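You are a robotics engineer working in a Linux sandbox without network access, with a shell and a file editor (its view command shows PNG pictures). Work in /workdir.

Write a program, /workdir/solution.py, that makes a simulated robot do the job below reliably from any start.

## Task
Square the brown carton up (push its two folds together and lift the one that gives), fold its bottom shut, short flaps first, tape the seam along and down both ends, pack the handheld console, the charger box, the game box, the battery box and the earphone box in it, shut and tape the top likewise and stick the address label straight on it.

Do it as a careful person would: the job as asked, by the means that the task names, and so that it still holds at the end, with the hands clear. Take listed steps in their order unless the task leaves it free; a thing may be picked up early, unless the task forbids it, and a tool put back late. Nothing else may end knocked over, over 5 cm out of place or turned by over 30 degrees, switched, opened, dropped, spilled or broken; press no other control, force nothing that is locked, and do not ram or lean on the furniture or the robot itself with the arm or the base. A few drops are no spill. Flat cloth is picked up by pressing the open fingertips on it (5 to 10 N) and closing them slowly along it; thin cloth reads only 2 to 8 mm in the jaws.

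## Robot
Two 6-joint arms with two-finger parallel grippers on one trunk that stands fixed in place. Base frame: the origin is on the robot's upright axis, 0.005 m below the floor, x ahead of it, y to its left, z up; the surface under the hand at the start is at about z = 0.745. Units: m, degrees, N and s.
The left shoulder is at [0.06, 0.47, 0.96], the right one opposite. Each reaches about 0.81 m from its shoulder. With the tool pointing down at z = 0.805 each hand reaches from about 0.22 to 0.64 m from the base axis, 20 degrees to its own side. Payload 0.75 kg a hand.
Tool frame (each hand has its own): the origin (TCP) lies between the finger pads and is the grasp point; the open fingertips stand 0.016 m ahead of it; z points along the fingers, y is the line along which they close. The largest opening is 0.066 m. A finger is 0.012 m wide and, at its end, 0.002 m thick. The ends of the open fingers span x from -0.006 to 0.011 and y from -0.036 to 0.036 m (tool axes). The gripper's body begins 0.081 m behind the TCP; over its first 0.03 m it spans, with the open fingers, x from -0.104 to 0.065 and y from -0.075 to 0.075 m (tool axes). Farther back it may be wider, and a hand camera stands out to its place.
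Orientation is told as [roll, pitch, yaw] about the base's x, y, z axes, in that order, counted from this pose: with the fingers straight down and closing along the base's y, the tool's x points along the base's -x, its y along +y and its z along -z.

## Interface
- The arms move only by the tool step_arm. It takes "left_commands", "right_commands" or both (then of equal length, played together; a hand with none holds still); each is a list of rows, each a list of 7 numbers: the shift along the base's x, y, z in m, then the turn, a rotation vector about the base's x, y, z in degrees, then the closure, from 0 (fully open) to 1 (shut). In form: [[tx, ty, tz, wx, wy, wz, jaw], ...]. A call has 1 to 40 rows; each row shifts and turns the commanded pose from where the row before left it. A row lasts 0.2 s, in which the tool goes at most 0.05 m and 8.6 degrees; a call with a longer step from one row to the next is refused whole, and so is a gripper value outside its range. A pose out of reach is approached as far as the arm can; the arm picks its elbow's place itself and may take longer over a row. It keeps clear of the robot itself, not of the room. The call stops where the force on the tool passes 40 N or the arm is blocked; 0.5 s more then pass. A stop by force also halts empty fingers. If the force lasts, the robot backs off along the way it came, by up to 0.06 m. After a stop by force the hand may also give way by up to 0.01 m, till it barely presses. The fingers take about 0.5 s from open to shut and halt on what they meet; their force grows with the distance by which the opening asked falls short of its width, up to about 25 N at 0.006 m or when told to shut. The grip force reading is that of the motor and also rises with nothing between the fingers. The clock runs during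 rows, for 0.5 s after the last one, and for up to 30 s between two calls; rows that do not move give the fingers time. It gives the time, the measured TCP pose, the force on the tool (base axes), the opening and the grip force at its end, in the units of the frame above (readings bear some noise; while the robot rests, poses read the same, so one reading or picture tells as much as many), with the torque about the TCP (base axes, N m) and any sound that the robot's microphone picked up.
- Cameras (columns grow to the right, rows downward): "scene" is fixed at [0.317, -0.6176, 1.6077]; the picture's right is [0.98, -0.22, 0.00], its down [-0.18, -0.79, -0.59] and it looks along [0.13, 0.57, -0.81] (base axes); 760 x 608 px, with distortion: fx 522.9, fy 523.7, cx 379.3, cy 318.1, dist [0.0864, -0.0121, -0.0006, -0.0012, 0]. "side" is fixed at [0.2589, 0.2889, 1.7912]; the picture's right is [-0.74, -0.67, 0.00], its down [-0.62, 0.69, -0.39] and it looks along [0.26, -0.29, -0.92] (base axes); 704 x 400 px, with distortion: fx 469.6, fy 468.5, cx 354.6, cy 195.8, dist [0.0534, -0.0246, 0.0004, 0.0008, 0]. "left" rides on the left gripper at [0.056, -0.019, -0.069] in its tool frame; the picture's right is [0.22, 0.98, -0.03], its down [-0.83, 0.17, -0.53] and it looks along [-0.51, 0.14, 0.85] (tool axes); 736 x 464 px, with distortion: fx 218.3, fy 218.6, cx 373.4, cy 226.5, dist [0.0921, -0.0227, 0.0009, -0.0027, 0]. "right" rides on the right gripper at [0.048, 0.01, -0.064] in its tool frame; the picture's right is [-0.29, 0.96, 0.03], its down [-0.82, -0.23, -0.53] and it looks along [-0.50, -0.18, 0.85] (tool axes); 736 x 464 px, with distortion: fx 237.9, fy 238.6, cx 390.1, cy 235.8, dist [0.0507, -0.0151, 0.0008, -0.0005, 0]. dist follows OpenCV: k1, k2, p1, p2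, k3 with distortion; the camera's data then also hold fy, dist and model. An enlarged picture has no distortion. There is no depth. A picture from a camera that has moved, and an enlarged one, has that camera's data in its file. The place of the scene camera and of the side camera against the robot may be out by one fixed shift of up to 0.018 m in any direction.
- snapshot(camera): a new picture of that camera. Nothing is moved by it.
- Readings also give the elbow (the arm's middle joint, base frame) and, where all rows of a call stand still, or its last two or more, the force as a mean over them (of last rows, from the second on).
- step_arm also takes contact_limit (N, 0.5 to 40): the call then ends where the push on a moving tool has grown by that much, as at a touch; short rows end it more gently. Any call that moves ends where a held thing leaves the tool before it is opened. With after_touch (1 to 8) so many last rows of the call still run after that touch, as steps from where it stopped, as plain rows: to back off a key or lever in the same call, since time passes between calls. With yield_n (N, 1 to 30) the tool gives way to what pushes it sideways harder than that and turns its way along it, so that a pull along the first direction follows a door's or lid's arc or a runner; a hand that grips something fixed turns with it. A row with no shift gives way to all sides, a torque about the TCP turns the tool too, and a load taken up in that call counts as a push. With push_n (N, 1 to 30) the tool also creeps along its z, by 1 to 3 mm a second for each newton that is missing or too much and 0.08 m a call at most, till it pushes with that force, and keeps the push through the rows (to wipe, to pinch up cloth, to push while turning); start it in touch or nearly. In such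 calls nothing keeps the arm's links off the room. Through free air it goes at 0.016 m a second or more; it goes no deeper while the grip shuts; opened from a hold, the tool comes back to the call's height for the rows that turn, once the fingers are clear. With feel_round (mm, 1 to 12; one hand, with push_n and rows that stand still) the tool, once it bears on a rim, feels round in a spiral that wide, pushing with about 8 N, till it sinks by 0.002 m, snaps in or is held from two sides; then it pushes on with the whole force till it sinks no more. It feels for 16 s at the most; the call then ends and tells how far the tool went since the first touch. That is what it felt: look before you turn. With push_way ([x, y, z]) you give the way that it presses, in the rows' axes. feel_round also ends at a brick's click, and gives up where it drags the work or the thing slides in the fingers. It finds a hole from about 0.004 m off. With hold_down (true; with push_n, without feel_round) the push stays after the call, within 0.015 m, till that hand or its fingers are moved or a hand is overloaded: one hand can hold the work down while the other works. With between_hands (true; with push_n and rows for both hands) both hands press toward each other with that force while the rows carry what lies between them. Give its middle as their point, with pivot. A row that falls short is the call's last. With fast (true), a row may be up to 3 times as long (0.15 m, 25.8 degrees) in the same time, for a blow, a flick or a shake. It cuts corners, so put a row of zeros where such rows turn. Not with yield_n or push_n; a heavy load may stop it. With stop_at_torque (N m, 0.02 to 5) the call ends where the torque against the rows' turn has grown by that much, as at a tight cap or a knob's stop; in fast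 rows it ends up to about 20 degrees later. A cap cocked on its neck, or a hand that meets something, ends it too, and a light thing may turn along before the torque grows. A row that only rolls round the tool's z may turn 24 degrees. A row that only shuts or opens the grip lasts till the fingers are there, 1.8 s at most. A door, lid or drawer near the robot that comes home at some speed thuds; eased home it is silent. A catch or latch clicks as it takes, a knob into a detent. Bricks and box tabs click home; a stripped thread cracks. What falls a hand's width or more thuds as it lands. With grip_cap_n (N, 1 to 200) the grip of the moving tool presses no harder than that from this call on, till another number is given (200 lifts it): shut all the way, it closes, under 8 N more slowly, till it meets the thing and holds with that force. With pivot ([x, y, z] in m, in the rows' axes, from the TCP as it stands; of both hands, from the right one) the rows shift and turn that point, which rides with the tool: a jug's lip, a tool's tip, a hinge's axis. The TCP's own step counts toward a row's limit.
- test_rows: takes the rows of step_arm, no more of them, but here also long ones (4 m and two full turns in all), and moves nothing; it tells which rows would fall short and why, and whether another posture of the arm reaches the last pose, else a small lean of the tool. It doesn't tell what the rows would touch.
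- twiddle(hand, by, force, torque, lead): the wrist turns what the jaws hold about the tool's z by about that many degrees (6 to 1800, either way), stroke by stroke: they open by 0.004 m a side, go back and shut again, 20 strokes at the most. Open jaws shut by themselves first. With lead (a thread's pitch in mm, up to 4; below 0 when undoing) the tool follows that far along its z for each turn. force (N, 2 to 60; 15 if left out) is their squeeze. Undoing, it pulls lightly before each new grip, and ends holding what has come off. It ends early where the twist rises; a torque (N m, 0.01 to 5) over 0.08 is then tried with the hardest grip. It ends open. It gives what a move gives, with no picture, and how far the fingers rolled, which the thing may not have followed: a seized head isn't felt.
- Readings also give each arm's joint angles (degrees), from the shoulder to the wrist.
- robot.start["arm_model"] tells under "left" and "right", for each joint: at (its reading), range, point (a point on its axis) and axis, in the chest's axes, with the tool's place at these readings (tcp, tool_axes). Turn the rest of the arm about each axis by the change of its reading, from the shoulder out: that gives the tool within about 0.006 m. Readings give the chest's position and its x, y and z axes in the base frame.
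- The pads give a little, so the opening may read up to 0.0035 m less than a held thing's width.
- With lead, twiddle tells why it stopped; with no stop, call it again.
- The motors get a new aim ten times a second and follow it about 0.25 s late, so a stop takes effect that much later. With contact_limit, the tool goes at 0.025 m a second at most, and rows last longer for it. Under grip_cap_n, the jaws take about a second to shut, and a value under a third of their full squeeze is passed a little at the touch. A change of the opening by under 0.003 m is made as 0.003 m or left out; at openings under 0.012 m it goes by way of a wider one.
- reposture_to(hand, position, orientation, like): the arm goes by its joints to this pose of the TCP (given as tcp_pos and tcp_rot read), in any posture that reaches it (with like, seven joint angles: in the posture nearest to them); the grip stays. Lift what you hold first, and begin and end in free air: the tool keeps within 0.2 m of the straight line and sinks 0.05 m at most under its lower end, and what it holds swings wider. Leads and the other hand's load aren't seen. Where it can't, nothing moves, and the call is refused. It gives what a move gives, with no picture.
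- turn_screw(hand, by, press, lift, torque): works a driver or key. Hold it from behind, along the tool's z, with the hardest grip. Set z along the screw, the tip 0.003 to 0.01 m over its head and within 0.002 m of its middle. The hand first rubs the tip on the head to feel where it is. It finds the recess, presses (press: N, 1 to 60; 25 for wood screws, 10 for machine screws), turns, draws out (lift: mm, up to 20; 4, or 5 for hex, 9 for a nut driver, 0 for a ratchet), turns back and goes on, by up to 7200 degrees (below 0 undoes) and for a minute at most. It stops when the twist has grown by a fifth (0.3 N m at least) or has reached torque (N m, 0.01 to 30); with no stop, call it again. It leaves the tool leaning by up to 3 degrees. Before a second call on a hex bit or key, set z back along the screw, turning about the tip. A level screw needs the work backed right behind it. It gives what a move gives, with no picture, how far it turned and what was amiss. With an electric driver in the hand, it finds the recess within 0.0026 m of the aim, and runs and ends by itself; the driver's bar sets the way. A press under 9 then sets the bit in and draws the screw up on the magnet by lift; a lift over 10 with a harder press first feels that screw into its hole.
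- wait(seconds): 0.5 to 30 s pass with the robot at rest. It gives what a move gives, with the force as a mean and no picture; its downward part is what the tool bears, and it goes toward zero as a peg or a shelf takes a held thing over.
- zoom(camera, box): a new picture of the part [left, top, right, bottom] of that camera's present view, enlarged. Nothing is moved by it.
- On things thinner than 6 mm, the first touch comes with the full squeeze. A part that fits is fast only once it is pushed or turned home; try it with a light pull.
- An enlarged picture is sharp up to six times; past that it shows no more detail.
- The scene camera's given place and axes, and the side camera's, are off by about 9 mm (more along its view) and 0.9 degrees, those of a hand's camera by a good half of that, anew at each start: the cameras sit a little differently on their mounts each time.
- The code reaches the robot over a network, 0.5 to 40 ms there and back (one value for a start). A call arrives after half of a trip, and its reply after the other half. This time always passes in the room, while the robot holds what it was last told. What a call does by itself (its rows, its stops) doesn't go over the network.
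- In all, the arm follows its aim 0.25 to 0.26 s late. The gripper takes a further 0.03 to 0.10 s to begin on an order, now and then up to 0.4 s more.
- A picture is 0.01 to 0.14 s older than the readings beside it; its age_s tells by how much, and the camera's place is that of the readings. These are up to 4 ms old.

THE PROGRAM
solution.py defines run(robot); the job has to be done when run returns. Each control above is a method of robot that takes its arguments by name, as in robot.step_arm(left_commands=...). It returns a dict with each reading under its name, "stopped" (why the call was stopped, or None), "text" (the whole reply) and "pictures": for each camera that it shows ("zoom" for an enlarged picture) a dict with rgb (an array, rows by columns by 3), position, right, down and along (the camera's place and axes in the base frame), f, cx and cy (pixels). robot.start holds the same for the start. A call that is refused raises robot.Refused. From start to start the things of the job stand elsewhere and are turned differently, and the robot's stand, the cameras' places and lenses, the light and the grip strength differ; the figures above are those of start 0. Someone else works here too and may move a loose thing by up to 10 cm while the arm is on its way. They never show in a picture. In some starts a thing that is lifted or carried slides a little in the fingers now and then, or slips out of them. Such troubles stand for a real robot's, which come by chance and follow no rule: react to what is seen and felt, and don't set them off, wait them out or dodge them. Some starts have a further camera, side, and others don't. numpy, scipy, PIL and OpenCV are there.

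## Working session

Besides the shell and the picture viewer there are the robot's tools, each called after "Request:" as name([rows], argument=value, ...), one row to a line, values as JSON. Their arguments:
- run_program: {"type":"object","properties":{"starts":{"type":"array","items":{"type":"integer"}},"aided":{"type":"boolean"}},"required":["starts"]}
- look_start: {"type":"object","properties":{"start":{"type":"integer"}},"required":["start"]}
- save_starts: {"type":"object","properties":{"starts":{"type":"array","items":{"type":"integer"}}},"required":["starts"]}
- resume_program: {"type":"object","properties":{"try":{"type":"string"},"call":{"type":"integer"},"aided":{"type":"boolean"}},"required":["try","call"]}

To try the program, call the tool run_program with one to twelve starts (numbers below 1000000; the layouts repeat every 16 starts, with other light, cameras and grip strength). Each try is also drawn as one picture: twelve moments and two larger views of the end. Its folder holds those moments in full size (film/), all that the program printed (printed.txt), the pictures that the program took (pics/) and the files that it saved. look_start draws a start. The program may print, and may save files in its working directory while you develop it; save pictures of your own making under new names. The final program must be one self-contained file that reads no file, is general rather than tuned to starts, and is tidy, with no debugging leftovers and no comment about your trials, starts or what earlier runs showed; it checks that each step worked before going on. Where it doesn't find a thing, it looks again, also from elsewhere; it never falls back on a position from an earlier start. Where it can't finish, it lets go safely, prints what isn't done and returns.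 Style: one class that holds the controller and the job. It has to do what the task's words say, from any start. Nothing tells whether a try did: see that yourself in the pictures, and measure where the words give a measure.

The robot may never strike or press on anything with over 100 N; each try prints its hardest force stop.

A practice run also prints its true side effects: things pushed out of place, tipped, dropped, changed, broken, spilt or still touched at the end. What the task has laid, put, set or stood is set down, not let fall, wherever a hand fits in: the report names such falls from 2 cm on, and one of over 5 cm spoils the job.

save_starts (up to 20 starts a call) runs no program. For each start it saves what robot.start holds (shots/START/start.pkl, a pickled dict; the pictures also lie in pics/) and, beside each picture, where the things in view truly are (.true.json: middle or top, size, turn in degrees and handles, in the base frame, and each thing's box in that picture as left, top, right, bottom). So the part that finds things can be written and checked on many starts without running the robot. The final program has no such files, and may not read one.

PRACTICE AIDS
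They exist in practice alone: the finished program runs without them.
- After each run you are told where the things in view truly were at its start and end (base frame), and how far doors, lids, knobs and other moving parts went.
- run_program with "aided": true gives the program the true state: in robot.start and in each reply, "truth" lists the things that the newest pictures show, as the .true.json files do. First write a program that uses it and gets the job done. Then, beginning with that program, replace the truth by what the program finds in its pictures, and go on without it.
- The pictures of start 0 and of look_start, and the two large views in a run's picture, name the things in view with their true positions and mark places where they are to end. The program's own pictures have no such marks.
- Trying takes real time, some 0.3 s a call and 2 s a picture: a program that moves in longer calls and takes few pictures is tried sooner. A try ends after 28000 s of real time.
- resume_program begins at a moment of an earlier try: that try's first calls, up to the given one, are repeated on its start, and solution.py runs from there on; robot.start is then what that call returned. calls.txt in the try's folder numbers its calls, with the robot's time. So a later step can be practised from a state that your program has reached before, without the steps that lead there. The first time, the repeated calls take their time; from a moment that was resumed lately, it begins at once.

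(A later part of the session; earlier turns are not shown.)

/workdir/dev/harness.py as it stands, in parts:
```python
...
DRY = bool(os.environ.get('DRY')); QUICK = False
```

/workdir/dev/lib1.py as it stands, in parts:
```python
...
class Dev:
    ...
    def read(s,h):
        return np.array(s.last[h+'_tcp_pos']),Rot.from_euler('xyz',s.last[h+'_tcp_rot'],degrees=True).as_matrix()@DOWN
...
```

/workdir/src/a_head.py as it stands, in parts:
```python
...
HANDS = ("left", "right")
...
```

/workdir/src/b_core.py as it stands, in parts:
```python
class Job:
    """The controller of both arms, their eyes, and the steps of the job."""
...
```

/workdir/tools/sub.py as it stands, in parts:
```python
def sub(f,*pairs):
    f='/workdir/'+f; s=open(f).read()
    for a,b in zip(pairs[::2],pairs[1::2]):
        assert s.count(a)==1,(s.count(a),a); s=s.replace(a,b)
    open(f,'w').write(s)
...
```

```bash
cd /workdir && cat src/c_see.py src/d_job.py
```

```text
    def vantage(self, hand, eye, at):
        """The aim at which the hand's camera looks from one place at another."""
        _, picture, (place, axes) = self.first[hand]
        way = unit(at - eye)
        turned = tool(way, np.cross(Z, way)) @ tool(picture["along"] @ axes, Y).T
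        return Aim(eye - turned @ ((picture["position"] - place) @ axes), turned, 0, 0)

    def stand_back(self, at, hands=HANDS):
        """Takes the hands up and to their sides, from where they look at a place."""
        self.fly(**{hand: self.vantage(hand, np.array([0.3, 0.03 + 0.25 * SIDE[hand], 1.13]), at) for hand in hands})

    def look(self, at, half, hands=HANDS):
        """Views of a place from the hands and from the fixed cameras."""
        return [self.view(*self.shoot(hand)) for hand in hands] + [self.view(*self.shoot(camera, at, half)) for camera in self.fixed]

    def survey(self):
        """Learns where the hands and the cameras truly are."""
        self.fly(*[Aim(np.array([0.33, 0.35 * SIDE[hand], 1.05]), DOWN) for hand in HANDS])
        shots = []
        for posture in SURVEY:
            self.fly(*[Aim(*forward(hand, MIRROR[hand] * posture)[:2]) for hand in HANDS])
            shots += [self.shoot(hand) for hand in HANDS]
        self.fly(*[Aim(np.array([0.25, 0.55 * SIDE[hand], 1.05]), DOWN) for hand in HANDS])
        for camera in self.fixed:
            shots.append(self.shoot(camera))
            shots += [self.shoot(camera, np.array(at), 0.2) for at in ((0.8, 0.04, 0.87), (0.5, 0.42, 0.75), (0.42, -0.32, 0.78), (0.45, 0.03, 0.75))]
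        self.adjust(shots)
        self.overview = [self.view(*shot) for shot in shots if shot[0] in self.fixed]

    # ------------------------------------------------------------------ squaring up

    def on_table(self, spot, height=0.0):
        """The place above a spot, with the level directions along its heading and to the left of that."""
        return np.array([spot[0], spot[1], self.table + height]), *level(spot[2])

    def make_room(self):
        """Slides the flat carton to where the fingers can get down beside both folds."""
        def pressing(spot, height, force):
            middle, u, _ = self.on_table(spot, height)
            return Aim(middle - 0.05 * u, facing(u, 10), 0, -force * Z), Aim(middle + 0.19 * u, facing(-u, 10), 0, -force * Z)

        for _ in range(3):
            start, end = self.sleeve[:3], self.roomiest()
            if np.abs((end - start) * [1, 1, 0.002]).max() < 0.005:
                return
            self.fly(*pressing(start, 0.04, 0))
            self.together([pressing(start, 0.01, 0), *[pressing(spot, 0.01, 5) for spot in np.linspace(start, end, 4)],
                           pressing(end, 0.01, 0), pressing(end, 0.05, 0)], speed=0.05, spin=15)
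            self.sleeve[:3] = end
            self.see_sleeve()

    def open_sleeve(self):
        """Pushes the two folds together and lifts the right one, which gives."""
        def at_folds(apart, height, force=0, lift=0.0):
            middle, u, _ = self.on_table(start, height)
            return (Aim(middle - (0.117 + apart) * u + lift / 10 * Z, facing(u, 12), 0, force * (u - Z / 5)),
                    Aim(middle + (0.267 + apart) * u + (lift + 0.001) * Z, facing(-u, -8), 0, -force * u - min(force, 3) * Z))

        def opened(angle, force, share):
            middle, u, _ = self.on_table(start + share * (LYING - start))
            foot, top = middle - 0.117 * u + max(0.003, angle / 10000) * Z, middle + 0.117 * u + 0.15 * lean(u, Z, angle) - 0.006 * Z
            way = unit(top - foot)
            return Aim(foot, facing(u, max(12, angle - 48)), 0, force * way), Aim(top, facing(-u, np.interp(angle, (30, 80), (-8, 10))), 0, -force * way)

        self.make_room()
        start = self.sleeve[:3].copy()
        self.fly(*at_folds(0.006, 0.09))
        self.fly(*at_folds(0.006, 0.02), speed=0.1)
        self.together([at_folds(0.006, 0.001), at_folds(0, 0.001), at_folds(0, 0.001, 22)], speed=0.03)
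        self.together([at_folds(0, 0.001, force, lift) for force, lift in ((26, 0.006), (30, 0.012), (34, 0.016))], speed=0.015)
        self.together([opened(*stage) for stage in ((8, 24, 0), (12, 18, 0), (20, 14, 0), (30, 10, 0), (40, 8, 0.1), (55, 7, 0.6), (70, 6, 1), (82, 5, 1))], speed=0.04, spin=15)
        self.call("wait", seconds=3)
        self.together([opened(*stage) for stage in ((65, 2, 1), (50, 1, 1), (36, 0, 1))], speed=0.05)
        self.move(self.shifted("left", 0.1 * Z + 0.02 * Y), self.shifted("right", 0.06 * Z - 0.03 * Y))
        self.sleeve = np.array([*LYING, 32.0])
        self.see_sleeve()

    def square_sleeve(self):
        """Holds the lowest flap down and bends the walls past square, so that they spring back to square."""
        middle, u, away = self.on_table(self.sleeve)
        flap, holding = middle - 0.113 * away + 0.03 * u, facing(away, 49)

        def at_wall(angle, off=0.0):
            return Aim(middle + (0.116 + off) * u + 0.15 * lean(u, Z, angle) - np.interp(angle, (40, 90), (0.006, 0.015)) * lean(u, Z, max(angle, 90)),
                       facing(-u, np.interp(angle, (55, 125), (8, 45))), 0)

        angle = self.sleeve[3]
        self.fly([Aim(flap - 0.05 * away + 0.14 * Z, holding), Aim(flap - 0.012 * away + 0.03 * Z)], at_wall(angle + 8, 0.035))
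        self.move([Aim(flap + 0.016 * Z), Aim(flap + 0.01 * Z, push=-13 * Z)], at_wall(angle, 0.012), speed=0.05)
        self.move(right=[at_wall(a) for a in np.linspace(angle, 139, 14)], speed=0.08)
        self.call("wait", seconds=5)
        self.move(right=[at_wall(a) for a in np.linspace(130, 70, 7)])
        self.move([Aim(flap + 0.02 * Z, push=0), Aim(flap + 0.08 * Z - 0.025 * away), Aim(flap + 0.17 * Z - 0.07 * away)], self.shifted("right", 0.05 * u + 0.05 * Z))
        self.sleeve[3] = 90
        self.see_sleeve()

    def stand_up(self):
        """Takes the sleeve by its upper bottom flap and stands it bottom up."""
        middle, u, away = self.on_table(self.sleeve)
        edge = middle + 0.125 * away
        flap, axes = middle + SHORT * lean(u, Z, self.sleeve[3]) + 0.002 * Z - 0.1 * away - 0.015 * u, tool(lean(away, u, 32), Z)

        def carried(angle, lift):
            end, _, across = self.on_table(ABREAST)
            share = angle / 90
            turned = turn(share * (ABREAST[2] - self.sleeve[2]) * Z) @ turn(-1.02 * angle * u)
            return Aim(edge + share * (end - SHORT / 2 * across - edge) + lift * Z + turned @ (flap - edge), turned @ axes)

        self.fly([Aim(flap - 0.07 * away + 0.07 * Z, axes, 0.2), Aim(flap - 0.06 * away)])
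        self.move(Aim(flap), speed=0.07)
        self.grip("left", 1)
        self.move([carried(*stage) for stage in ((15, 0), (40, 0), (65, 0.01), (90, 0.03))])
        self.move(carried(90, 0), speed=0.05)
        self.grip("left", 0.2, 0.6)
        self.move(self.shifted("left", 0.05 * Z - 0.04 * u))
        self.carton, self.rim = np.array([*ABREAST, 0, 0, 0, 0, 0.0]), 0.175
        self.see_carton()

    # ------------------------------------------------------------------ flaps

    def fold_short_flaps(self):
        """Folds both short flaps at once, then bends them far in so that they stay down."""
        middle, e, _ = self.on_table(self.carton, self.rim - 0.002)

        def spread(angle):
            return [Aim(middle - LONG / 2 * way + 0.058 * lean(Z, way, angle) - 0.005 * lean(way, -Z, angle), facing(way, 60), 0) for way in (e, -e)]

        def pointed(angle, radius=0.055):
            tilt = np.interp(angle, (90, 150), (25, 12))
            return [Aim(middle - LONG / 2 * way + radius * lean(Z, way, angle) - 0.002 * lean(way, -Z, angle) + 0.02 * np.cross(Z, e),
                        turn(15 * e) @ tool(lean(-Z, way, tilt), -e), 1) for way in (e, -e)]

        self.fly(*[[aim._replace(place=aim.place + 0.05 * Z), aim] for aim in spread(-30)])
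        self.together([spread(angle) for angle in (*range(-15, 100, 10), 95, 95, 70, 45, 20)], speed=0.06)
        self.fly(*pointed(0, 0.085))
        self.together([pointed(angle) for angle in range(20, 151, 10)], speed=0.06)
        self.call("wait", seconds=4)
        self.together([pointed(angle) for angle in range(135, 0, -20)])
        self.carton[4:6] = 84
        self.see_carton()

    def clamp(self, spot, height, apart=0.0, force=0):
        """The aims of the open hands against the carton's end walls."""
        middle, e, _ = self.on_table(spot, height)
        roll = np.interp(spot[2], (-90, -35), (0, 38))
        return [Aim(middle - (LONG / 2 + 0.004 + apart) * way, facing(way, 26, -share * roll), 0, force * way) for way, share in ((e, 0.6), (-e, 1))]

    def slide_to(self, spot):
        """Slides and turns the carton between both hands."""
        start, height = self.carton[:3], self.rim - 0.04
        self.fly(*map(list, zip(self.clamp(start, height + 0.06, 0.025), self.clamp(start, height, 0.018))))
        self.together([self.clamp(start, height), *[self.clamp(at, height, 0, 10) for at in np.linspace(start, spot, 8)],
                       self.clamp(spot, height), self.clamp(spot, height, 0.02)], speed=0.06, spin=25)
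        self.together([self.clamp(spot, height + 0.06, 0.025)])
        self.carton[:3] = spot
        self.see_carton()

    def fold_long_flaps(self):
        """Folds both long flaps at once and holds them down till their creases have set."""
        middle, e, across = self.on_table(self.carton, self.rim + 0.002)

        def spread(angle, off=0.0):
            return [Aim(middle + along * e - (SHORT / 2 + off) * way + FLAP * lean(Z, way, angle) - 0.022 * lean(Z, way, max(angle, 17 - tilt) + 13),
                        facing(way, tilt), 0) for way, along, tilt in ((-across, -0.062, 58), (across, -0.015, 27))]

        first = min(self.carton[6:]) - 5
        self.fly(*[[aim._replace(place=aim.place + 0.035 * Z), aim] for aim in spread(first, 0.02)])
        self.together([spread(angle) for angle in np.linspace(first, 90, 16)], speed=0.06)
        self.call("wait", seconds=4)
        self.together([spread(angle) for angle in (70, 45, 20)])
        self.carton[6:] = 50
        self.see_carton()

    # ------------------------------------------------------------------ tape

    def at_gun(self, height=0.0, back=0.0):
        """The aim at which the right hand has the handle of the gun as it lies."""
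        middle, a, b = self.on_table(self.gun, 0.037 + height)
        axes = tool(lean(-Z, a, np.interp(self.rim, (0.1, 0.18), (34, 28))), -b)
        return Aim(middle + GRIP @ np.array([a, b, Z]) - back * axes[:, 2], axes)

    def take_gun(self):
        self.see_gun()
        self.fly(right=[self.at_gun(0.1, 0.06)._replace(jaw=0.45), self.at_gun(0, 0.06)])
        self.move(right=self.at_gun(), speed=0.06)
        self.grip("right", 1)
        hand, (middle, a, b) = self.pose("right"), self.on_table(self.gun, 0.037)
        self.held = (middle - hand.place) @ hand.axes, hand.axes.T @ np.column_stack([a, b, Z])
        self.load["right"] = GUN_WEIGHT
        self.move(right=[self.at_gun(0.02), self.at_gun(0.2)])

    def rolling(self, along, height, tilt, push=0 * Z):
        """The aim that sets the gun's roller so far along the seam and above the rim, with its handle tilted toward the near end."""
        middle, e, across = self.on_table(self.carton, self.rim + height)
        gun = np.column_stack([lean(-Z, e, tilt), lean(e, Z, tilt), -across])
        axes = gun @ self.held[1].T
        roller = middle + along * e
        place = roller - gun @ ROLLER - axes @ self.held[0]
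        torque = np.cross(roller - place, push) + np.cross(roller + gun @ (0.7 * ROLL - ROLLER) - place, GUN_WEIGHT * Z)
        return Aim(place, turn(GUN_GIVE * (torque @ across) * across) @ axes, 1, push)

    def tape(self):
        """Rolls tape up the far end, along the seam and down the near end, while the left hand holds the flaps shut."""
        self.take_gun()
        middle, e, across = self.on_table(self.carton, self.rim + 0.006)
        self.fly(right=self.rolling(0.16, 0.02, -15))
        self.see_gun_in_hand()
        astride, aside = middle - 0.05 * e, middle - 0.045 * e + 0.055 * across
        self.fly(Aim(astride + 0.08 * Z, facing(e, 35), 0), self.rolling(0.14, -0.05, -40))
        self.move([Aim(astride + 0.02 * Z), Aim(astride, push=-16 * Z)], speed=0.06)
        pace = dict(speed=0.04, spin=20)
        self.move([Aim(), Aim(push=6 * e - 16 * Z)], [self.rolling(0.125, -0.05, -40), self.rolling(0.125, -0.05, -40, -6 * e)], **pace)
        self.move(right=[self.rolling(0.125, 0.0, -40, -6 * e), self.rolling(0.122, 0.012, -35, -5 * e), self.rolling(0.117, 0.024, -25, -3 * e)], **pace)
        self.move(Aim(push=-14 * Z), [self.rolling(0.107, 0.022, -15), self.rolling(0.105, 0.016, -5, -8 * Z), self.rolling(0.06, 0.016, 10, -8 * Z)], **pace)
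        self.move(Aim(astride + 0.03 * Z, push=0), speed=0.05)
        self.fly(Aim(aside + 0.03 * Z, facing(across, -35)))
        self.move([Aim(aside + 0.003 * Z), Aim(aside, push=-15 * Z)], speed=0.05)
        self.move(right=[self.rolling(-0.06, 0.016, 15, -8 * Z), self.rolling(-0.105, 0.016, 25, -8 * Z)], **pace)
        self.move(right=[self.rolling(-0.12, 0.016, 35, -7 * Z), self.rolling(-0.13, 0.01, 45, -4 * Z), self.rolling(-0.13, -0.004, 52)], **pace)
        self.move(Aim(push=-6 * e - 16 * Z), self.rolling(-0.125, -0.006, 53, 6 * e), **pace)
        self.move(right=self.rolling(-0.125, -0.05, 53, 6 * e), **pace)
        self.move(right=[self.rolling(-0.125, -0.05, 45, 6 * e), self.rolling(-0.127, -0.05, 33, 4 * e)], **pace)
        self.move(Aim(push=-14 * Z), self.rolling(-0.15, -0.05, 33), **pace)
        self.move(right=self.rolling(-0.16, 0.05, 20))
        self.move(self.shifted("left", 0.06 * Z))
        self.put_gun_back()
        self.carton[4:] = 90
        self.see_carton()

    def put_gun_back(self):
        self.fly(right=[self.rolling(0.15, 0.06, -10), self.at_gun(0.22), self.at_gun(0.03)])
        self.move(right=self.at_gun(0.002), speed=0.03)
        self.load["right"] = 0
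        self.move(right=self.at_gun())
        self.grip("right", 0.45)
        self.move(right=[self.at_gun(0, 0.06), self.at_gun(0.1, 0.06)])

    # ------------------------------------------------------------------ packing

    def turn_over(self):
        """Lifts the carton between both hands and rolls it onto its bottom."""
        start = self.carton[:3]

        def rolled(angle, lift, apart=0.0, force=0):
            middle, e, _ = self.on_table(start + angle / 180 * (ABREAST - start), np.interp(angle, (0, 180), (0.115, 0.064)) + lift)
            slope = np.interp(angle, (0, 180), (25, -25))
            return [Aim(middle - (LONG / 2 + 0.003 + apart) * way, turn(angle * e) @ facing(way, 90 - slope) @ turn(180 * Z), 0, force * way) for way in (e, -e)]

        self.fly(*map(list, zip(rolled(0, 0.1, 0.05), rolled(0, 0, 0.02))))
        self.together([rolled(0, 0), rolled(0, 0, 0, 10), rolled(0, 0.04, 0, 10)], speed=0.05)
        self.together([rolled(angle, 0.04 + angle / 5000, 0, 10) for angle in range(15, 181, 15)], spin=30)
        self.together([rolled(180, 0, 0, 10), rolled(180, 0), rolled(180, 0, 0.02)], speed=0.04)
        self.together([rolled(180, 0.15, 0.04)])
        self.carton, self.rim = np.array([*ABREAST, 0, 0, 0, 0, 0.0]), 0.104
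        self.see_carton()

    def splay_long_flaps(self):
        """Bends the long flaps far out, to make room for the hand."""
        middle, e, across = self.on_table(self.carton, self.rim + 0.002)

        def pulling(angle, radius=0.058):
            return [Aim(middle + SHORT / 2 * way + radius * lean(Z, way, angle), tool(lean(-Z, side * e, 40) + out * way, across), 1)
                    for way, side, out in ((across, 1, 0.15), (-across, -1, 0))]

        self.fly(*pulling(-15, 0.11))
        self.together([pulling(angle) for angle in range(-25, 126, 15)], speed=0.08)
        self.call("wait", seconds=3)
        self.together([pulling(angle) for angle in (100, 70, 40)] + [pulling(20, 0.12)])
        self.carton[6:] = -70
        self.see_carton()
```

```bash
cd /workdir && cat dev/harness.py tools/build.sh tools/dry2.py tools/log.sh tools/sub.py tools/base.py tools/mont.py; cat runs/047_start9/log.txt | tail -60
```

```text
# ======================= development harness (not part of the final program)
import pickle, time, builtins, traceback, os
np.set_printoptions(precision=3, suppress=True, linewidth=220)
_LOG = open('log.txt', 'w')
def print(*a, **k): builtins.print(*a, **k, file=_LOG, flush=True)
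def r(v, k=1, n=0): return np.round(np.asarray(v, float) * k, n).astype(int if n == 0 else float).tolist()
SHORTN = lambda n: n[13:].replace(' bottom flap', 'B').replace(' top flap', 'T').replace(' wall', 'W')

class Dev(Job):
    verbose = False
    def __init__(s, robot, resume=None):
        if resume:
            s.__dict__.update(pickle.load(open('/workdir/runs/%s.pkl' % resume, 'rb'))); s.robot = robot; s.now = robot.start; s.T = {}
        else:
            s.n = 0; s.T = {}; s.ever = {}; s.stage = 'start'; s.looks = 0; s.note(robot.start); Job.__init__(s, robot)
    def save(s, tag):
        pickle.dump({k: v for k, v in s.__dict__.items() if k not in ('robot', 'now', 'verbose')}, open(tag + '.pkl', 'wb'))
        print('== %s call %d t %.0f cpu %.0f' % (tag, s.n, s.now['time'], time.process_time()))
    def note(s, reply):
        for t in reply.get('truth') or []: s.T[t['name']] = s.ever[t['name']] = t
    def call(s, control, **kw):
        if control in ('step_arm',): s.T = {}
        k = len(s.sounds); reply = Job.call(s, control, **kw); s.n += 1; s.note(reply)
        extra = [l for l in reply['text'].split('\n') if not l.startswith(('time', 'left_', 'right_', 'chest', 'left joints', 'right joints', 'stops so', 'heard'))]
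        if extra and control in ('step_arm', 'wait') and not DRY: print('  !!', s.n, reply.get('stopped'), extra)
        if s.sounds[k:]: print('  heard', s.n, s.sounds[k:])
        if s.verbose and control == 'step_arm': s.show([h for h in HANDS if h + '_commands' in kw])
        return reply
    def show(s, hands=HANDS):
        o = []
        for h in hands:
            a, g = s.pose(h), forward(h, s.goal[h])
            o += [h[0], r(a.place, 1e3), 'err', r(a.place - g.place, 1e3), 'F', r(s.force(h)), 'w', r(s.width(h), 1e3), 'q3', r(s.goal[h][2])]
        print('  ', s.n, *o, s.state())
    def state(s):
        o = ' '.join(sorted('%s=%d' % (SHORTN(n), t['now']) for n, t in s.T.items() if 'now' in t and abs(t['now']) > .9))
        c = s.T.get('brown carton')
        return o + (' C%s %d/%d' % (r(c['centre'], 1e3), c['yaw'], c['tilt']) if c else '')
    def adjust(s, shots):
        c = Job.adjust(s, shots); print('adjust', c, s.offset); return c
    def look(s, at, half, *a, **k):
        views = Job.look(s, at, half, *a, **k); s.keep(views, at=at, half=half); return views
    def keep(s, views, **k):
        s.looks += 1
        if DRY: return
        state = {n: getattr(s, n) for n in ('table', 'sleeve', 'carton', 'rim', 'gun', 'held', 'label', 'subject') if hasattr(s, n)}
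        pickle.dump(dict(k, views=[tuple(v._replace(rgb=cv2.imencode('.png', v.rgb)[1])) for v in views], truth=dict(s.T), ever=dict(s.ever), q={h: s.joints(h) for h in HANDS},
                         width={h: s.width(h) for h in HANDS}, stage=s.stage, state=state), open('look_%03d_%s.pkl' % (s.looks, s.stage), 'wb'))
    def peek(s, at=None, half=.2, cameras=('scene',)):
        for c in cameras: s.shoot(c, *(() if c in HANDS else (s.on_table(s.carton, s.rim)[0] if at is None else at, half)))
    # ---- truth
    def true_sleeve(s):
        c = s.T.get('brown carton'); w = [180 - t['now'] if 'back' in n else t['now'] for n, t in s.T.items() if n.endswith(' wall')]
        if not w: return None
        if c: return np.array([*c['centre'][:2], c['yaw'], w[0]])
        for n, k in (('left', -.11), ('right', .11), ('back', 0)):
            t = s.T.get('brown carton %s wall' % n)
            if t:
                yaw = wrap(heading(t['axis']), 180) - 90; u = level(yaw)[0]
                return np.array([*(t['centre'] - u * (k + (.15 if n == 'back' else .075) * np.cos(np.radians(w[0]))))[:2], yaw, w[0]])
    def true_carton(s):
        part = 'bottom' if s.rim > .14 else 'top'; F = {n: s.T.get('brown carton %s %s flap' % (n, part)) for n in ('left', 'right', 'back', 'front')}
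        out = s.carton.copy(); g = s.on_table(out)[0]; ys = {0: [], 90: []}; cs = []
        for n, t in F.items():
            if t: k = 90 * (n in ('left', 'right')); ys[k].append(out[2] + wrap(heading(t['axis']) - k - out[2], 180))
        if not (ys[0] or ys[90]): return None
        out[2] = np.mean(ys[0] or ys[90]); out[3] = np.mean(ys[90] or ys[0]) - out[2]; e, l = level(out[2])[0], level(out[2] + out[3])[1]
        for n, t in F.items():
            if t:
                short = n in ('left', 'right'); w = e if short else l; sg = np.sign((t['pivot'] - g) @ w)
                cs.append(t['pivot'] - sg * w * (LONG if short else SHORT) / 2); out[(4 + (sg > 0)) if short else (6 + (sg < 0))] = t['now']
        out[:2] = np.mean(cs, 0)[:2]; return out

class Aided(Dev):
    def survey(s):
        if QUICK or DRY: s.offset = dict(left=np.array([.34, -.02, -.23, -.5, 1.92, 1.9]), right=np.array([1.22, .03, .09, -3.47, .5, -1.14])); [s.take_over(h) for h in HANDS]
        else: Job.survey(s); s.keep(s.overview); del s.overview
    def see_table(s):
        s.table = s.ever['address label']['centre'][2] - .083
        s.fly(s.vantage('left', np.array([.3, .35, 1.13]), np.array([.5, .4, .75])), s.vantage('right', np.array([.27, -.25, 1.13]), np.array([.43, -.3, .75])))
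        s.keep([s.view(*s.shoot(h)) for h in HANDS])
        s.sleeve = np.array([.45, .1, -90, 2]); s.see_sleeve()
        print({n: (t['centre'], t['yaw'], t['size']) for n, t in s.ever.items() if 'board' in n or 'gun' in n})
    def roomiest(s):
        if not hasattr(s, 'room'): s.room = s.sleeve[:3] + [0, .04, 0]
        return s.room
    def see_sleeve(s):
        m, u, _ = s.on_table(s.sleeve); at = m + .075 * lean(u, Z, s.sleeve[3]); s.stand_back(at); s.look(at, .22)
        t = None if DRY else s.true_sleeve(); print('  sleeve', s.sleeve, '->', t)
        if t is not None: s.sleeve = t
    def see_carton(s):
        at = s.on_table(s.carton, s.rim)[0]; s.stand_back(at); s.look(at, .2)
        t = None if DRY else s.true_carton(); print('  carton', s.carton, '->', t, s.state())
        if t is not None: s.carton = t
    def see_gun(s):
        at = np.array([.43, -.26, s.table + .04]); s.fly(right=s.vantage('right', np.array([.28, -.25, 1.1]), at)); s.look(at, .18, ['right'])
        t = s.ever.get('red tape gun') or dict(centre=[.45, -.258], yaw=-1); s.gun = np.array([*t['centre'][:2], t['yaw']]); print('  gun', s.gun, 'red tape gun' in s.T)
    def true_held(s):
        g = s.T.get('red tape gun')
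        if not g or DRY: return None
        p, R = s.pose('right')[:2]; G = (g['centre'] - p) @ R; H = (g['handles'][0] - p) @ R; A = s.held[1]
        return G, Rotation.align_vectors([H - G], [A @ [-.094, -.0172, 0]])[0].as_matrix() @ A
    def see_gun_in_hand(s):
        at = s.pose('right').place - .1 * Z; s.fly(s.vantage('left', np.array([.4, .1, 1.08]), at)); s.look(at, .18); t = s.true_held()
        print('  held', t and (r((t[0] - s.held[0]) @ s.held[1], 1e3), r(turn_of(t[1] @ s.held[1].T) @ s.held[1], 1, 1)))
        if t: s.held = t
    def state(s):
        o = Dev.state(s)
        if s.load['right'] > 3 and s.true_held():
            G, A = s.true_held(); p, R = s.pose('right')[:2]; c = s.true_carton(); m, e, l = s.on_table(s.carton if c is None else c, s.rim)
            o = 'roller %s slip %s box %s' % (r(np.array([e, l, Z]) @ (p + R @ (G + A @ ROLLER) - m), 1e3), r(turn_of(A @ s.held[1].T) @ s.held[1]), None if c is None else r(c * [1e3, 1e3, 1, 1, 1, 1, 1, 1]))
        return o

def drive(s, stages, first=None, last=None, verbose=()):
    names = [n for n, _ in stages]
    try:
        for n, f in stages[names.index(first) if first else 0: names.index(last) + 1 if last else None]:
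            s.stage = n; s.verbose = n in verbose and not DRY; s.save(n); f()
        s.save('end')
    except Exception: print('\n'.join(l[:200] for l in traceback.format_exc().split('\n')[3:] if l[:3] != '   ')); s.show()

def chain(s):
    return [('survey', s.survey), ('table', s.see_table), ('open', s.open_sleeve), ('square', s.square_sleeve), ('stand', s.stand_up), ('short1', s.fold_short_flaps),
            ('slide1', lambda: s.slide_to(ASLANT)), ('long1', s.fold_long_flaps), ('tape1', s.tape), ('slide2', lambda: s.slide_to(ABREAST)), ('flip', s.turn_over),
            ('splay', s.splay_long_flaps), ('short2', s.fold_short_flaps), ('slide3', lambda: s.slide_to(ASLANT)), ('long2', s.fold_long_flaps), ('tape2', s.tape)]
DRY = bool(os.environ.get('DRY')); QUICK = False
#!/bin/bash
# build.sh 'python lines for run(robot)'  -> solution.py with harness
cd /workdir; cat src/a_head.py src/b_core.py src/c_see.py src/d_job.py dev/harness.py > solution.py; echo "def run(robot):" >> solution.py; echo "$1" | sed 's/^/    /' >> solution.py
"""kinematic dry run of solution.py (new structure): dry2.py start ; prints per stage the tightest figures"""
import sys,os,glob,runpy,pickle,json,numpy as np
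os.environ['DRY']='1'; os.chdir('/workdir/tmp'); G={'__name__':'sol'}; exec(compile(open('/workdir/solution.py').read(),'/workdir/solution.py','exec'),G); globals().update({k:v for k,v in G.items() if k not in('print','__name__')})
st=pickle.load(open(f'/workdir/shots/{sys.argv[1]}/start.pkl','rb'))
T={t['name']:t for f in glob.glob(f'/workdir/shots/{sys.argv[1]}/pics/*.true.json') for t in json.load(open(f))['things']}
box=lambda x,y,z:[[a,b,-c] for a in np.linspace(*x,3) for b in np.linspace(*y,5) for c in z]
BODY=np.array(box((-.02,.02),(-.076,.076),(.095,.115))+box((.045,.065),(-.02,.02),(.09,.11))+box((-.113,-.06),(-.025,.025),(.11,.155))+box((-.03,.03),(-.03,.03),(.15,.2,.25)))
S={}; J=[]
class R:
    class Refused(Exception): pass
    t=0; start=dict(st,truth=list(T.values()))
    def out(s):
        o=dict(st,truth=list(T.values()),time=s.t,pictures=dict(st['pictures'],zoom=st['pictures']['scene']))
        for h in HANDS:
            if J:
                j=J[0]; a=forward(h,j.goal[h]-j.offset[h]); o[h+'_tcp_pos']=a.place-TIP*a.axes[:,2]; o[h+'_tcp_rot']=Rotation.from_matrix(a.axes@DOWN).as_euler('xyz',degrees=True); o[h+'_width']=getattr(j,'expect',0) or .066*(1-j.jaw[h])
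        return o
    def step_arm(s,**k): s.t+=.2*max(len(v) for v in k.values() if isinstance(v,list))+.5; return s.out()
    def __getattr__(s,n): return lambda **k:s.out()
play=Job.play
def spy(j,paths,*a,**k):
    J[:]=[j]; d=S.setdefault(j.stage,{})
    def low(k,v):
        if k not in d or v<d[k][0]: d[k]=(round(float(v)),j.n+1)
    for i in range(max(map(len,paths.values()))):
        P={}
        for h in HANDS:
            q=paths[h][min(i,len(paths[h])-1)][0] if h in paths else j.goal[h]; A=forward(h,q); P[h]=A.place+BODY@A.axes.T
            low(h[0]+'q3',q[2]); low(h[0]+'q5',q[4]); low(h[0]+'lim',min((q-LOWEST)[[0,1,3,5]].min(),(HIGHEST-q).min())); low(h[0]+'z',1e3*(P[h][:,2]-np.where(P[h][:,0]<.18,.833,getattr(j,'table',.74))).min())
        low('gap',1e3*np.linalg.norm(P['left'][:,None]-P['right'],axis=2).min())
    try: play(j,paths,*a,**k)
    except RuntimeError as e:
        print('!!',j.stage,j.n+1,e)
        for h,p in paths.items():
            if h in str(e): print(np.round([j.goal[h]]+[s[0] for s in p][::max(1,len(p)//8)]+[p[-1][0]]).astype(int).tolist())
            j.goal[h],j.jaw[h],j.push[h]=p[-1]
        j.call('wait')
Job.play=spy; Dev.save=lambda s,t:None
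rb=R(); run(rb)
for k,d in S.items(): print(k,' '.join('%s=%d@%d'%(n,*v) for n,v in d.items() if v[0]<{'q3':52,'q5':22,'lim':10,'z':50,'ap':70}[n[1:]]))
print('t',round(rb.t)); os.system('grep -A12 -E "Traceback|File" /workdir/tmp/log.txt')
#!/bin/bash
cd /workdir; R=${RUN:-$(ls -dt runs/* | head -1)}; echo $R; cut -c1-${1:-260} $R/log.txt
def sub(f,*pairs):
    f='/workdir/'+f; s=open(f).read()
    for a,b in zip(pairs[::2],pairs[1::2]):
        assert s.count(a)==1,(s.count(a),a); s=s.replace(a,b)
    open(f,'w').write(s)
def method(f,text):
    """replace (or append) whole methods/functions given in text"""
    import re
    f='/workdir/'+f; s=open(f).read(); ind=re.search(r'^( *)def ',text,re.M).group(1)
    for part in re.split(r'^(?=%sdef )'%ind,text,flags=re.M):
        if not part.strip(): continue
        name=re.match(r' *def (\w+)',part).group(1); part=part.rstrip('\n')+'\n'
        m=list(re.finditer(r'^%sdef %s\(.*\n(?:(?:\n)*%s .*\n)*'%(ind,name,ind),s,re.M))
        s=s[:m[-1].start()]+part+s[m[-1].end():] if m else s.rstrip('\n')+('\n\n' if ind else '\n\n\n')+part
    open(f,'w').write(s)
import re
src=open('/workdir/dev/lib0.py').read().split('import builtins')[0]
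exec(src); exec(open('/workdir/dev/kin.py').read())
import sys; sys.path.insert(0,'/workdir/tools')
from mont import mont
from scipy.optimize import least_squares
class Cam:
    def __init__(s,k):
        s.p=np.array(k['position'],float); s.R=Rot.from_matrix(np.c_[k['right'],k['down'],k['along']]).as_matrix(); s.f=np.array([k['f'],k.get('fy',k['f'])]); s.c=np.array([k['cx'],k['cy']]); s.d=np.array(k.get('dist',[0]*5),float); s.rgb=k.get('rgb')
    def proj(s,P,dx=None):
        p,R=(s.p,s.R) if dx is None else (s.p+dx[:3]*1e-3,rmat(dx[3:6])@s.R)
        c=(np.asarray(P)-p)@R; z=np.maximum(c[...,2],1e-3); x,y=c[...,0]/z,c[...,1]/z; r=np.minimum(x*x+y*y,3.5); k1,k2,p1,p2,_=s.d; g=1+k1*r+k2*r*r
        return np.stack([x*g+2*p1*x*y*(r<3.5)+p2*(r+2*x*x)*(r<3.5),y*g+p1*(r+2*y*y)*(r<3.5)+2*p2*x*y*(r<3.5)],-1)*s.f+s.c
    def ray(s,uv):
        K=np.array([[s.f[0],0,s.c[0]],[0,s.f[1],s.c[1]],[0,0,1]]); n=cv2.undistortPoints(np.array(uv,float).reshape(-1,1,2),K,s.d).reshape(-1,2)
        return np.c_[n,np.ones(len(n))]@s.R.T
    def onz(s,uv,z):
        r=s.ray(uv); return s.p+r*((z-s.p[2])/r[:,2:3])
def load(f):
    k=json.load(open(f[:-4]+'.json')); k['rgb']=cv2.imread(f)[...,::-1].copy(); return Cam(k)
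def rect(c,yaw,a,b,z):
    u=Rz(yaw)@X; f=Rz(yaw)@Y; c=np.r_[c[:2],z]; P=[c+i*a/2*u+j*b/2*f for i,j in((-1,-1),(1,-1),(1,1),(-1,1))]; return [(P[i],P[(i+1)%4]) for i in range(4)]
def truth_segs(T):
    S=[]
    for n,t in T.items():
        if n=='brown carton':
            u=Rz(t['yaw'])@X; f=np.cross(Z,u); c=np.array(t['centre'])+.075*u; S+=rect(c,t['yaw'],.364,.251,c[2]+.008); c[2]+=.01
            for g in(-1,1):
                for e in(-.003,.003): S.append((c+(e-.035)*u+g*.05*f,c+(e-.035)*u+g*.125*f))
        elif 'foot_top_z' in t and 'gun' not in n and ('box' in n or 'board' in n or 'label' in n or 'handheld' in n) and t['centre'][1]>-.55: S+=rect(t['centre'],t['yaw'],*t['size'][:2],t['foot_top_z'][1])
    return S
def draw(im,cam,S,col,dx=None):
    for a,b in S:
        P=np.linspace(a,b,12)
        if ((P-cam.p)@cam.R[:,2]).min()<.02: continue
        cv2.polylines(im,[np.int32(np.clip(cam.proj(P,dx),-3000,3000)*8)],False,col,1,cv2.LINE_AA,3)
def topdown(cam,z,x0,x1,y0,y1,res=.001,grid=.05):
    xs=np.arange(x1,x0,-res); ys=np.arange(y1,y0,-res); P=np.stack([*np.meshgrid(xs,ys,indexing='ij'),np.full((len(xs),len(ys)),z)],-1)
    uv=cam.proj(P).astype(np.float32); im=cv2.remap(cam.rgb[...,::-1].copy(),uv[...,0],uv[...,1],cv2.INTER_CUBIC)
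    if grid:
        for x in np.arange(np.ceil(x0/grid)*grid,x1,grid):
            for y in np.arange(np.ceil(y0/grid)*grid,y1,grid): cv2.circle(im,(int((y1-y)/res),int((x1-x)/res)),1,(0,255,0),-1)
    return im
def truth(n): return {t['name']:t for f in glob.glob(f'/workdir/shots/{n}/pics/*.true.json') for t in json.load(open(f))['things']}
def start(n): return pickle.load(open(f'/workdir/shots/{n}/start.pkl','rb'))
import glob
def tablez(T):
    return T['brown carton']['foot_top_z'][0] if 'brown carton' in T else T['address label']['centre'][2]-.083
import sys, numpy as np, cv2
def mont(files, out, cols, scale=1.0, labels=None):
    ims=[cv2.imread(f) if isinstance(f,str) else f for f in files]
    ims=[cv2.resize(i,None,fx=scale,fy=scale,interpolation=cv2.INTER_AREA if scale<1 else cv2.INTER_CUBIC) for i in ims]
    h=max(i.shape[0] for i in ims); w=max(i.shape[1] for i in ims)
    rows=(len(ims)+cols-1)//cols
    M=np.zeros((rows*h,cols*w,3),np.uint8)
    for k,i in enumerate(ims):
        r,c=divmod(k,cols)
        M[r*h:r*h+i.shape[0],c*w:c*w+i.shape[1]]=i
        t=labels[k] if labels else (files[k][-28:] if isinstance(files[k],str) else str(k))
        cv2.putText(M,str(t),(c*w+3,r*h+14),0,0.45,(0,255,255),1)
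    cv2.imwrite(out,M)
if __name__=='__main__':
    mont(sys.argv[4:],sys.argv[1],int(sys.argv[2]),float(sys.argv[3]))
== square call 77 t 106 cpu 0
   78 l [342, 38, 777] err [-1, 1, 7] F [1, -3, -1] w 66 q3 95 r [470, -197, 835] err [2, -1, 1] F [0, 0, -1] w 66 q3 85 backW=146 rightW=33 C[468, 67, 742] -90/0
   79 l [355, 36, 751] err [0, -1, 1] F [1, -2, 10] w 66 q3 93 r [466, -186, 817] err [-2, 0, -1] F [0, 1, -1] w 66 q3 85 backW=146 rightW=33 C[468, 67, 742] -90/0
   80 r [470, 51, 838] err [2, -2, 9] F [-1, -4, 5] w 66 q3 60 backW=45 rightB=-1 rightW=135 C[468, 75, 742] -88/0
   82 r [466, -102, 868] err [-2, -2, -1] F [0, 0, -1] w 66 q3 71 backW=90 rightB=-1 rightW=89 C[468, 76, 742] -88/0
   83 l [287, 36, 908] err [2, -1, -2] F [0, -2, 0] w 66 q3 96 r [465, -151, 919] err [-3, -1, 0] F [0, 1, -1] w 66 q3 76 backW=90 rightB=-1 rightW=89 C[468, 76, 742] -88/0
   84 l [331, 228, 1046] err [0, -3, -1] F [0, 0, -1] w 66 q3 90 r [340, -159, 1057] err [-1, -1, -3] F [0, 0, 0] w 66 q3 84 backW=90 leftW=89 rightB=-1 rightW=89 C[468, 76, 742] -88/0
  sleeve [  0.468   0.067 -90.     90.   ] -> [  0.468   0.076 -88.     89.6  ]
== stand call 88 t 135 cpu 1
   89 l [309, 83, 896] err [1, -2, 1] F [0, 0, -2] w 53 q3 134 backW=90 leftW=89 rightB=-1 rightW=89 C[468, 76, 742] -88/0
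   90 l [366, 89, 894] err [-1, 3, -1] F [1, 0, -1] w 53 q3 130 backW=90 leftW=89 rightB=-1 rightW=89 C[468, 76, 742] -88/0
   91 l [367, 87, 895] err [-1, 1, 0] F [0, -2, 2] w 3 q3 130 backB=2 backW=91 leftW=88 rightB=-1 rightW=88 C[469, 76, 742] -88/0
   92 l [511, 73, 989] err [0, 4, -1] F [4, -3, 1] w 2 q3 45 backB=-2 backW=96 leftW=83 rightB=-1 rightW=83 C[362, 72, 886] -90/89
   93 l [512, 72, 966] err [2, 3, 6] F [0, 1, 4] w 2 q3 51 backB=-1 backW=97 leftW=82 rightB=-1 rightW=82 C[363, 72, 867] -90/90
   94 l [510, 72, 966] err [0, 3, 6] F [-4, 3, -1] w 52 q3 51 backB=-1 backW=97 leftW=82 rightB=-1 rightW=82 C[363, 72, 867] -90/90
   95 l [509, 111, 1009] err [-1, 2, -1] F [6, -3, 3] w 52 q3 52 backB=-1 backW=97 leftW=82 rightB=-1 rightW=82 C[363, 72, 867] -90/90
   96 l [325, 217, 1057] err [-5, 2, -1] F [0, -1, 0] w 66 q3 93 r [339, -146, 1071] err [0, -1, 0] F [1, 0, -2] w 66 q3 88 backB=-1 backW=97 leftW=82 rightB=-1 rightW=82 C[363, 72, 867] -90/90
  carton [  0.425   0.055 -90.      0.      0.      0.      0.      0.   ] -> [  0.439   0.063 -89.427  -7.484   0.     -1.1    -1.      0.   ] backB=-1 backW=97 leftW=82 rightB=-1 rightW=82 C[363, 72, 867] -90/90
== short1 call 100 t 155 cpu 1
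   101 l [440, 209, 959] err [3, 1, -2] F [1, 1, -1] w 66 q3 109 r [440, -83, 959] err [-1, -1, -2] F [0, -1, 0] w 66 q3 97 backB=-1 leftW=82 rightB=-1 rightW=82 C[363, 72, 867] -90/90
   102 l [437, 159, 969] err [-1, -1, 0] F [1, 1, -2] w 66 q3 105 r [439, -32, 971] err [-1, 2, 2] F [1, 0, -1] w 66 q3 89 backB=-2 backW=116 frontB=-1 leftB=4 leftW=63 rightB=6 rightW=63 C[356, 56, 865] -43/78
   103 l [459, 174, 1002] err [1, -3, 4] F [2, -1, 1] w 2 q3 92 r [459, -50, 999] err [-1, 0, 1] F [1, 1, 0] w 0 q3 69 backB=-6 backW=108 frontB=-1 frontT=1 leftB=10 leftW=71 rightB=5 rightW=71 C[419, 7, 976] -29/113
  !! 104 stopped in row 14 (left hand): the force on the tool passed its limit at 40 N (the readings are from after the stop); the commanded pose is now the measured one ['stopped in row 14 (left hand): the force on the tool passed its limit at 40 N (the readings are from after the stop); the commanded pose is now the measured one']
   104 l [492, 149, 945] err [34, 3, 78] F [4, 3, -1] w 6 q3 94 r [477, -1, 967] err [18, 19, 101] F [7, 3, 4] w 0 q3 64 backB=4 backW=129 frontB=-23 frontT=1 leftB=35 leftW=50 rightW=50 C[434, 29, 989] -40/134
  File "solution.py", line 573, in fold_short_flaps
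  File "solution.py", line 353, in together
  File "solution.py", line 342, in move
  File "solution.py", line 307, in play
RuntimeError: the arms were stopped: stopped in row 14 (left hand): the force on the tool passed its limit at 40 N (the readings are from after the stop); the commanded pose is now the measured one

   104 l [492, 149, 945] err [0, 0, 0] F [5, 3, -1] w 6 q3 92 r [477, -1, 967] err [0, 0, 0] F [7, 2, 4] w 0 q3 63 backB=4 backW=129 frontB=-23 frontT=1 leftB=35 leftW=50 rightW=50 C[434, 29, 989] -40/134
```

```bash
cd /workdir && python3 - <<'E'
exec(open('tools/sub.py').read())
sub('dev/harness.py',"    def show(s, hands=HANDS):","""    chunk = 0
    def play(s, paths, *a, **k):
        if not s.chunk or DRY: return Job.play(s, paths, *a, **k)
        for i in range(0, max(map(len, paths.values())), s.chunk):
            Job.play(s, {h: p[i:i + s.chunk] or p[-1:] for h, p in paths.items()}, *a, **k)
    def show(s, hands=HANDS):""", "('robot', 'now', 'verbose')","('robot', 'now', 'verbose', 'chunk')")
E
tools/build.sh "s=Aided(robot,'047_start9/short1'); s.verbose=True
middle, e, _ = s.on_table(s.carton, s.rim - 0.002)
def spread(angle): return [Aim(middle - LONG / 2 * way + 0.058 * lean(Z, way, angle) - 0.005 * lean(way, -Z, angle), facing(way, 60), 0) for way in (e, -e)]
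s.fly(*[[aim._replace(place=aim.place + 0.05 * Z), aim] for aim in spread(-30)])
s.peek(cameras=('left','right','scene'))
for a in (-15,-5,0,5,10,15,20,25,30,40):
    s.together([spread(a)],speed=.06); print(a, s.true_carton())
    if a in (5,20,40): s.peek(cameras=('left','right','scene'))
"
```

```text
(no output)
```

Request:
resume_program(try="047_start9", call=100, aided=true)

```text
start 9: the program ran to its end; ended at 167 s after 23 calls; force stops 0; side effects: pk carton left bottom is still touched; pk carton right bottom is still touched; picture: runs/048_start9/film.png
truly, at the start (base frame, m): brown carton middle [0.445, 0.083, 0.742], turned -89.0 degrees; handheld console middle [0.365, 0.463, 0.758], turned -125.0 degrees; brown carton inside top [0.4, 0.082, 0.819], turned -89.0 degrees; charger box middle [0.446, 0.345, 0.766], turned 147.0 degrees; game box middle [0.476, 0.452, 0.758], turned -5.0 degrees; battery box middle [0.55, 0.344, 0.759], turned -125.0 degrees; earphone box middle [0.582, 0.459, 0.762], turned -120.0 degrees; address label middle [0.39, -0.376, 0.823], turned -91.0 degrees; brown carton back bottom flap middle [0.359, -0.069, 0.751], turned to 0.0 degrees (shut 90.0, open 0.0); brown carton right bottom flap middle [0.363, -0.104, 0.744], turned to -0.0 degrees (shut 90.0, open 0.0); brown carton back wall middle [0.448, -0.067, 0.751], turned to 178.0 degrees (shut 90.0, open 0.0); brown carton front bottom flap middle [0.356, 0.081, 0.742], turned to 0.0 degrees (shut 90.0, open 0.0); brown carton right wall middle [0.448, -0.102, 0.744], turned to 2.0 degrees (shut 90.0, open 0.0); brown carton left bottom flap middle [0.359, 0.116, 0.748], turned to 0.0 degrees (shut 90.0, open 0.0); brown carton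 left wall middle [0.444, 0.118, 0.748], turned to 2.0 degrees (shut 90.0, open 0.0); brown carton back top flap middle [0.536, -0.065, 0.751], turned to 0.0 degrees (shut 90.0, open 0.0)
truly, at the end (base frame, m): brown carton middle [0.361, 0.063, 0.867], turned -82.0 degrees; handheld console middle [0.365, 0.463, 0.758], turned -125.0 degrees; brown carton inside top [0.437, 0.073, 0.911], turned -82.0 degrees; charger box middle [0.446, 0.345, 0.766], turned 147.0 degrees; game box middle [0.476, 0.452, 0.758], turned -5.0 degrees; battery box middle [0.55, 0.344, 0.759], turned -125.0 degrees; earphone box middle [0.582, 0.459, 0.762], turned -120.0 degrees; address label middle [0.39, -0.376, 0.823], turned -91.0 degrees; brown carton right bottom flap middle [0.453, -0.026, 0.945], turned to 34.3 degrees (shut 90.0, open 0.0); brown carton left bottom flap middle [0.422, 0.153, 0.945], turned to 33.5 degrees (shut 90.0, open 0.0); brown carton right wall middle [0.453, -0.048, 0.867], turned to 81.8 degrees (shut 90.0, open 0.0); brown carton left wall middle [0.422, 0.174, 0.867], turned to 81.8 degrees (shut 90.0, open 0.0); brown carton back bottom flap middle [0.516, 0.063, 0.955], turned to -2.7 degrees (shut 90.0, open 0.0); brown carton front bottom flap middle [0.359, 0.062, 0.955], turned to -2.5 degrees (shut 90.0, open 0.0); brown carton back wall middle [0.515, 0.063, 0.867], turned to 98.2 degrees (shut 90.0, open 0.0); brown carton left top flap middle [0.422, 0.174, 0.782], turned to 0.0 degrees (shut 90.0, open 0.0)
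truly, parts that move: brown carton back bottom flap turns from 90 (shut) to 0 (open) degrees: 0 at the start, -2.7 to 2.2 on the way, -2.7 at the end; brown carton right bottom flap turns from 90 (shut) to 0 (open) degrees: -0 at the start, -1.1 to 34.3 on the way, 34.3 at the end; brown carton back wall turns from 90 (shut) to 0 (open) degrees: 178 at the start, 45 to 178 on the way, 98.2 at the end; brown carton front bottom flap turns from 90 (shut) to 0 (open) degrees: 0 at the start, -2.5 to 0.1 on the way, -2.5 at the end; brown carton right wall turns from 90 (shut) to 0 (open) degrees: 2 at the start, 2 to 135 on the way, 81.8 at the end; brown carton left bottom flap turns from 90 (shut) to 0 (open) degrees: 0 at the start, 0 to 33.5 on the way, 33.5 at the end; brown carton left wall turns from 90 (shut) to 0 (open) degrees: 2 at the start, 2 to 89.6 on the way, 81.8 at the end; brown carton back top flap turns from 90 (shut) to 0 (open) degrees: 0 at the start, 0 to 0 on the way, 0 at the end
```

```bash
cd /workdir && tools/log.sh; ls runs/048_start9/pics | grep png; python3 tools/mont.py tmp/m.png 3 0.7 $(ls runs/048_start9/pics/*.png | tail -9)
```

```text
runs/048_start9
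   101 l [439, 209, 959] err [2, 0, -1] F [1, -1, -1] w 66 q3 109 r [440, -84, 959] err [0, -2, -2] F [1, -1, 0] w 66 q3 97 backB=-1 leftW=82 rightB=-1 rightW=82 C[363, 72, 867] -90/90
   105 l [439, 193, 968] err [2, -2, 0] F [-1, -1, -2] w 66 q3 108 r [439, -69, 967] err [-1, 0, 0] F [1, 1, -1] w 66 q3 94 backB=-1 backW=97 leftW=82 rightB=-1 rightW=82 C[363, 72, 867] -90/90
-15 [  0.439   0.063 -89.427  -7.484   0.     -1.1    -1.      0.   ]
   106 l [440, 184, 971] err [2, -2, 1] F [-1, 1, 0] w 66 q3 107 r [440, -59, 971] err [0, 0, 1] F [0, 0, 0] w 66 q3 93 backB=-1 backW=97 leftW=82 rightW=82 C[363, 72, 867] -90/90
-5 [  0.439   0.063 -89.427  -7.484   0.     -0.5    -1.      0.   ]
   107 l [441, 179, 971] err [3, -1, 0] F [0, 0, -1] w 66 q3 107 r [440, -53, 972] err [0, 0, 1] F [1, 0, 0] w 66 q3 92 backB=-1 backW=97 leftW=82 rightW=82 C[361, 66, 867] -85/90
0 [  0.438   0.063 -85.426  -6.865   0.9     0.9    -1.      0.   ]
   108 l [440, 176, 969] err [2, 1, -2] F [1, 1, 0] w 66 q3 106 r [441, -49, 971] err [1, 0, 0] F [0, -1, 0] w 66 q3 91 backB=-1 backW=97 leftB=2 leftW=82 rightB=3 rightW=82 C[361, 62, 867] -82/90
5 [  0.438   0.063 -82.519  -6.908   2.5     3.     -1.      0.   ]
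   112 l [440, 171, 970] err [3, 1, -1] F [1, 2, -1] w 66 q3 106 r [441, -45, 971] err [2, -1, 0] F [1, -2, -1] w 66 q3 91 backB=-1 backW=97 leftB=6 leftW=82 rightB=6 rightW=82 C[361, 62, 867] -82/90
10 [  0.438   0.063 -81.951  -7.476   6.9     6.9    -1.      0.   ]
   113 l [441, 168, 969] err [3, 3, -1] F [0, 4, 0] w 66 q3 106 r [443, -41, 972] err [3, -3, 2] F [1, -3, 0] w 66 q3 90 backB=-1 backW=97 leftB=10 leftW=82 rightB=10 rightW=82 C[361, 62, 867] -82/90
15 [  0.438   0.063 -81.951  -7.476  10.2    10.5    -1.      0.   ]
   114 l [442, 164, 969] err [4, 3, 0] F [0, 4, 1] w 66 q3 105 r [443, -37, 972] err [3, -4, 2] F [1, -4, 1] w 66 q3 89 backB=-1 backW=97 leftB=14 leftW=82 rightB=14 rightW=82 C[361, 62, 867] -82/90
20 [  0.438   0.063 -81.951  -8.049  14.4    14.1    -1.      0.   ]
   118 l [442, 159, 968] err [4, 3, 1] F [0, 4, 1] w 66 q3 105 r [443, -32, 971] err [3, -3, 3] F [1, -4, 0] w 66 q3 89 backB=-1 backW=97 leftB=19 leftW=82 rightB=19 rightW=82 C[361, 62, 867] -82/90
25 [  0.438   0.063 -81.951  -8.049  19.1    19.3    -1.     -0.1  ]
   119 l [443, 154, 966] err [5, 3, 1] F [1, 5, 1] w 66 q3 105 r [443, -28, 970] err [4, -4, 4] F [1, -4, 1] w 66 q3 88 backB=-1 backW=98 leftB=24 leftW=82 rightB=23 rightW=82 C[361, 62, 867] -82/90
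30 [  0.438   0.063 -81.951  -8.049  24.1    23.3    -1.     -0.8  ]
   120 l [443, 146, 962] err [5, 4, 2] F [1, 6, 3] w 66 q3 104 r [444, -19, 965] err [4, -3, 5] F [1, -4, 3] w 66 q3 87 backB=-2 backW=98 frontB=-2 leftB=33 leftW=81 rightB=33 rightW=81 C[361, 63, 867] -82/90
40 [  0.438   0.063 -81.951  -8.049  33.2    33.6    -2.6    -2.5  ]
124_zoom.png
126_left.png
127_right.png
128_zoom.png
134_left.png
135_right.png
136_zoom.png
140_left.png
141_right.png
142_zoom.png
146_left.png
147_right.png
148_zoom.png
```

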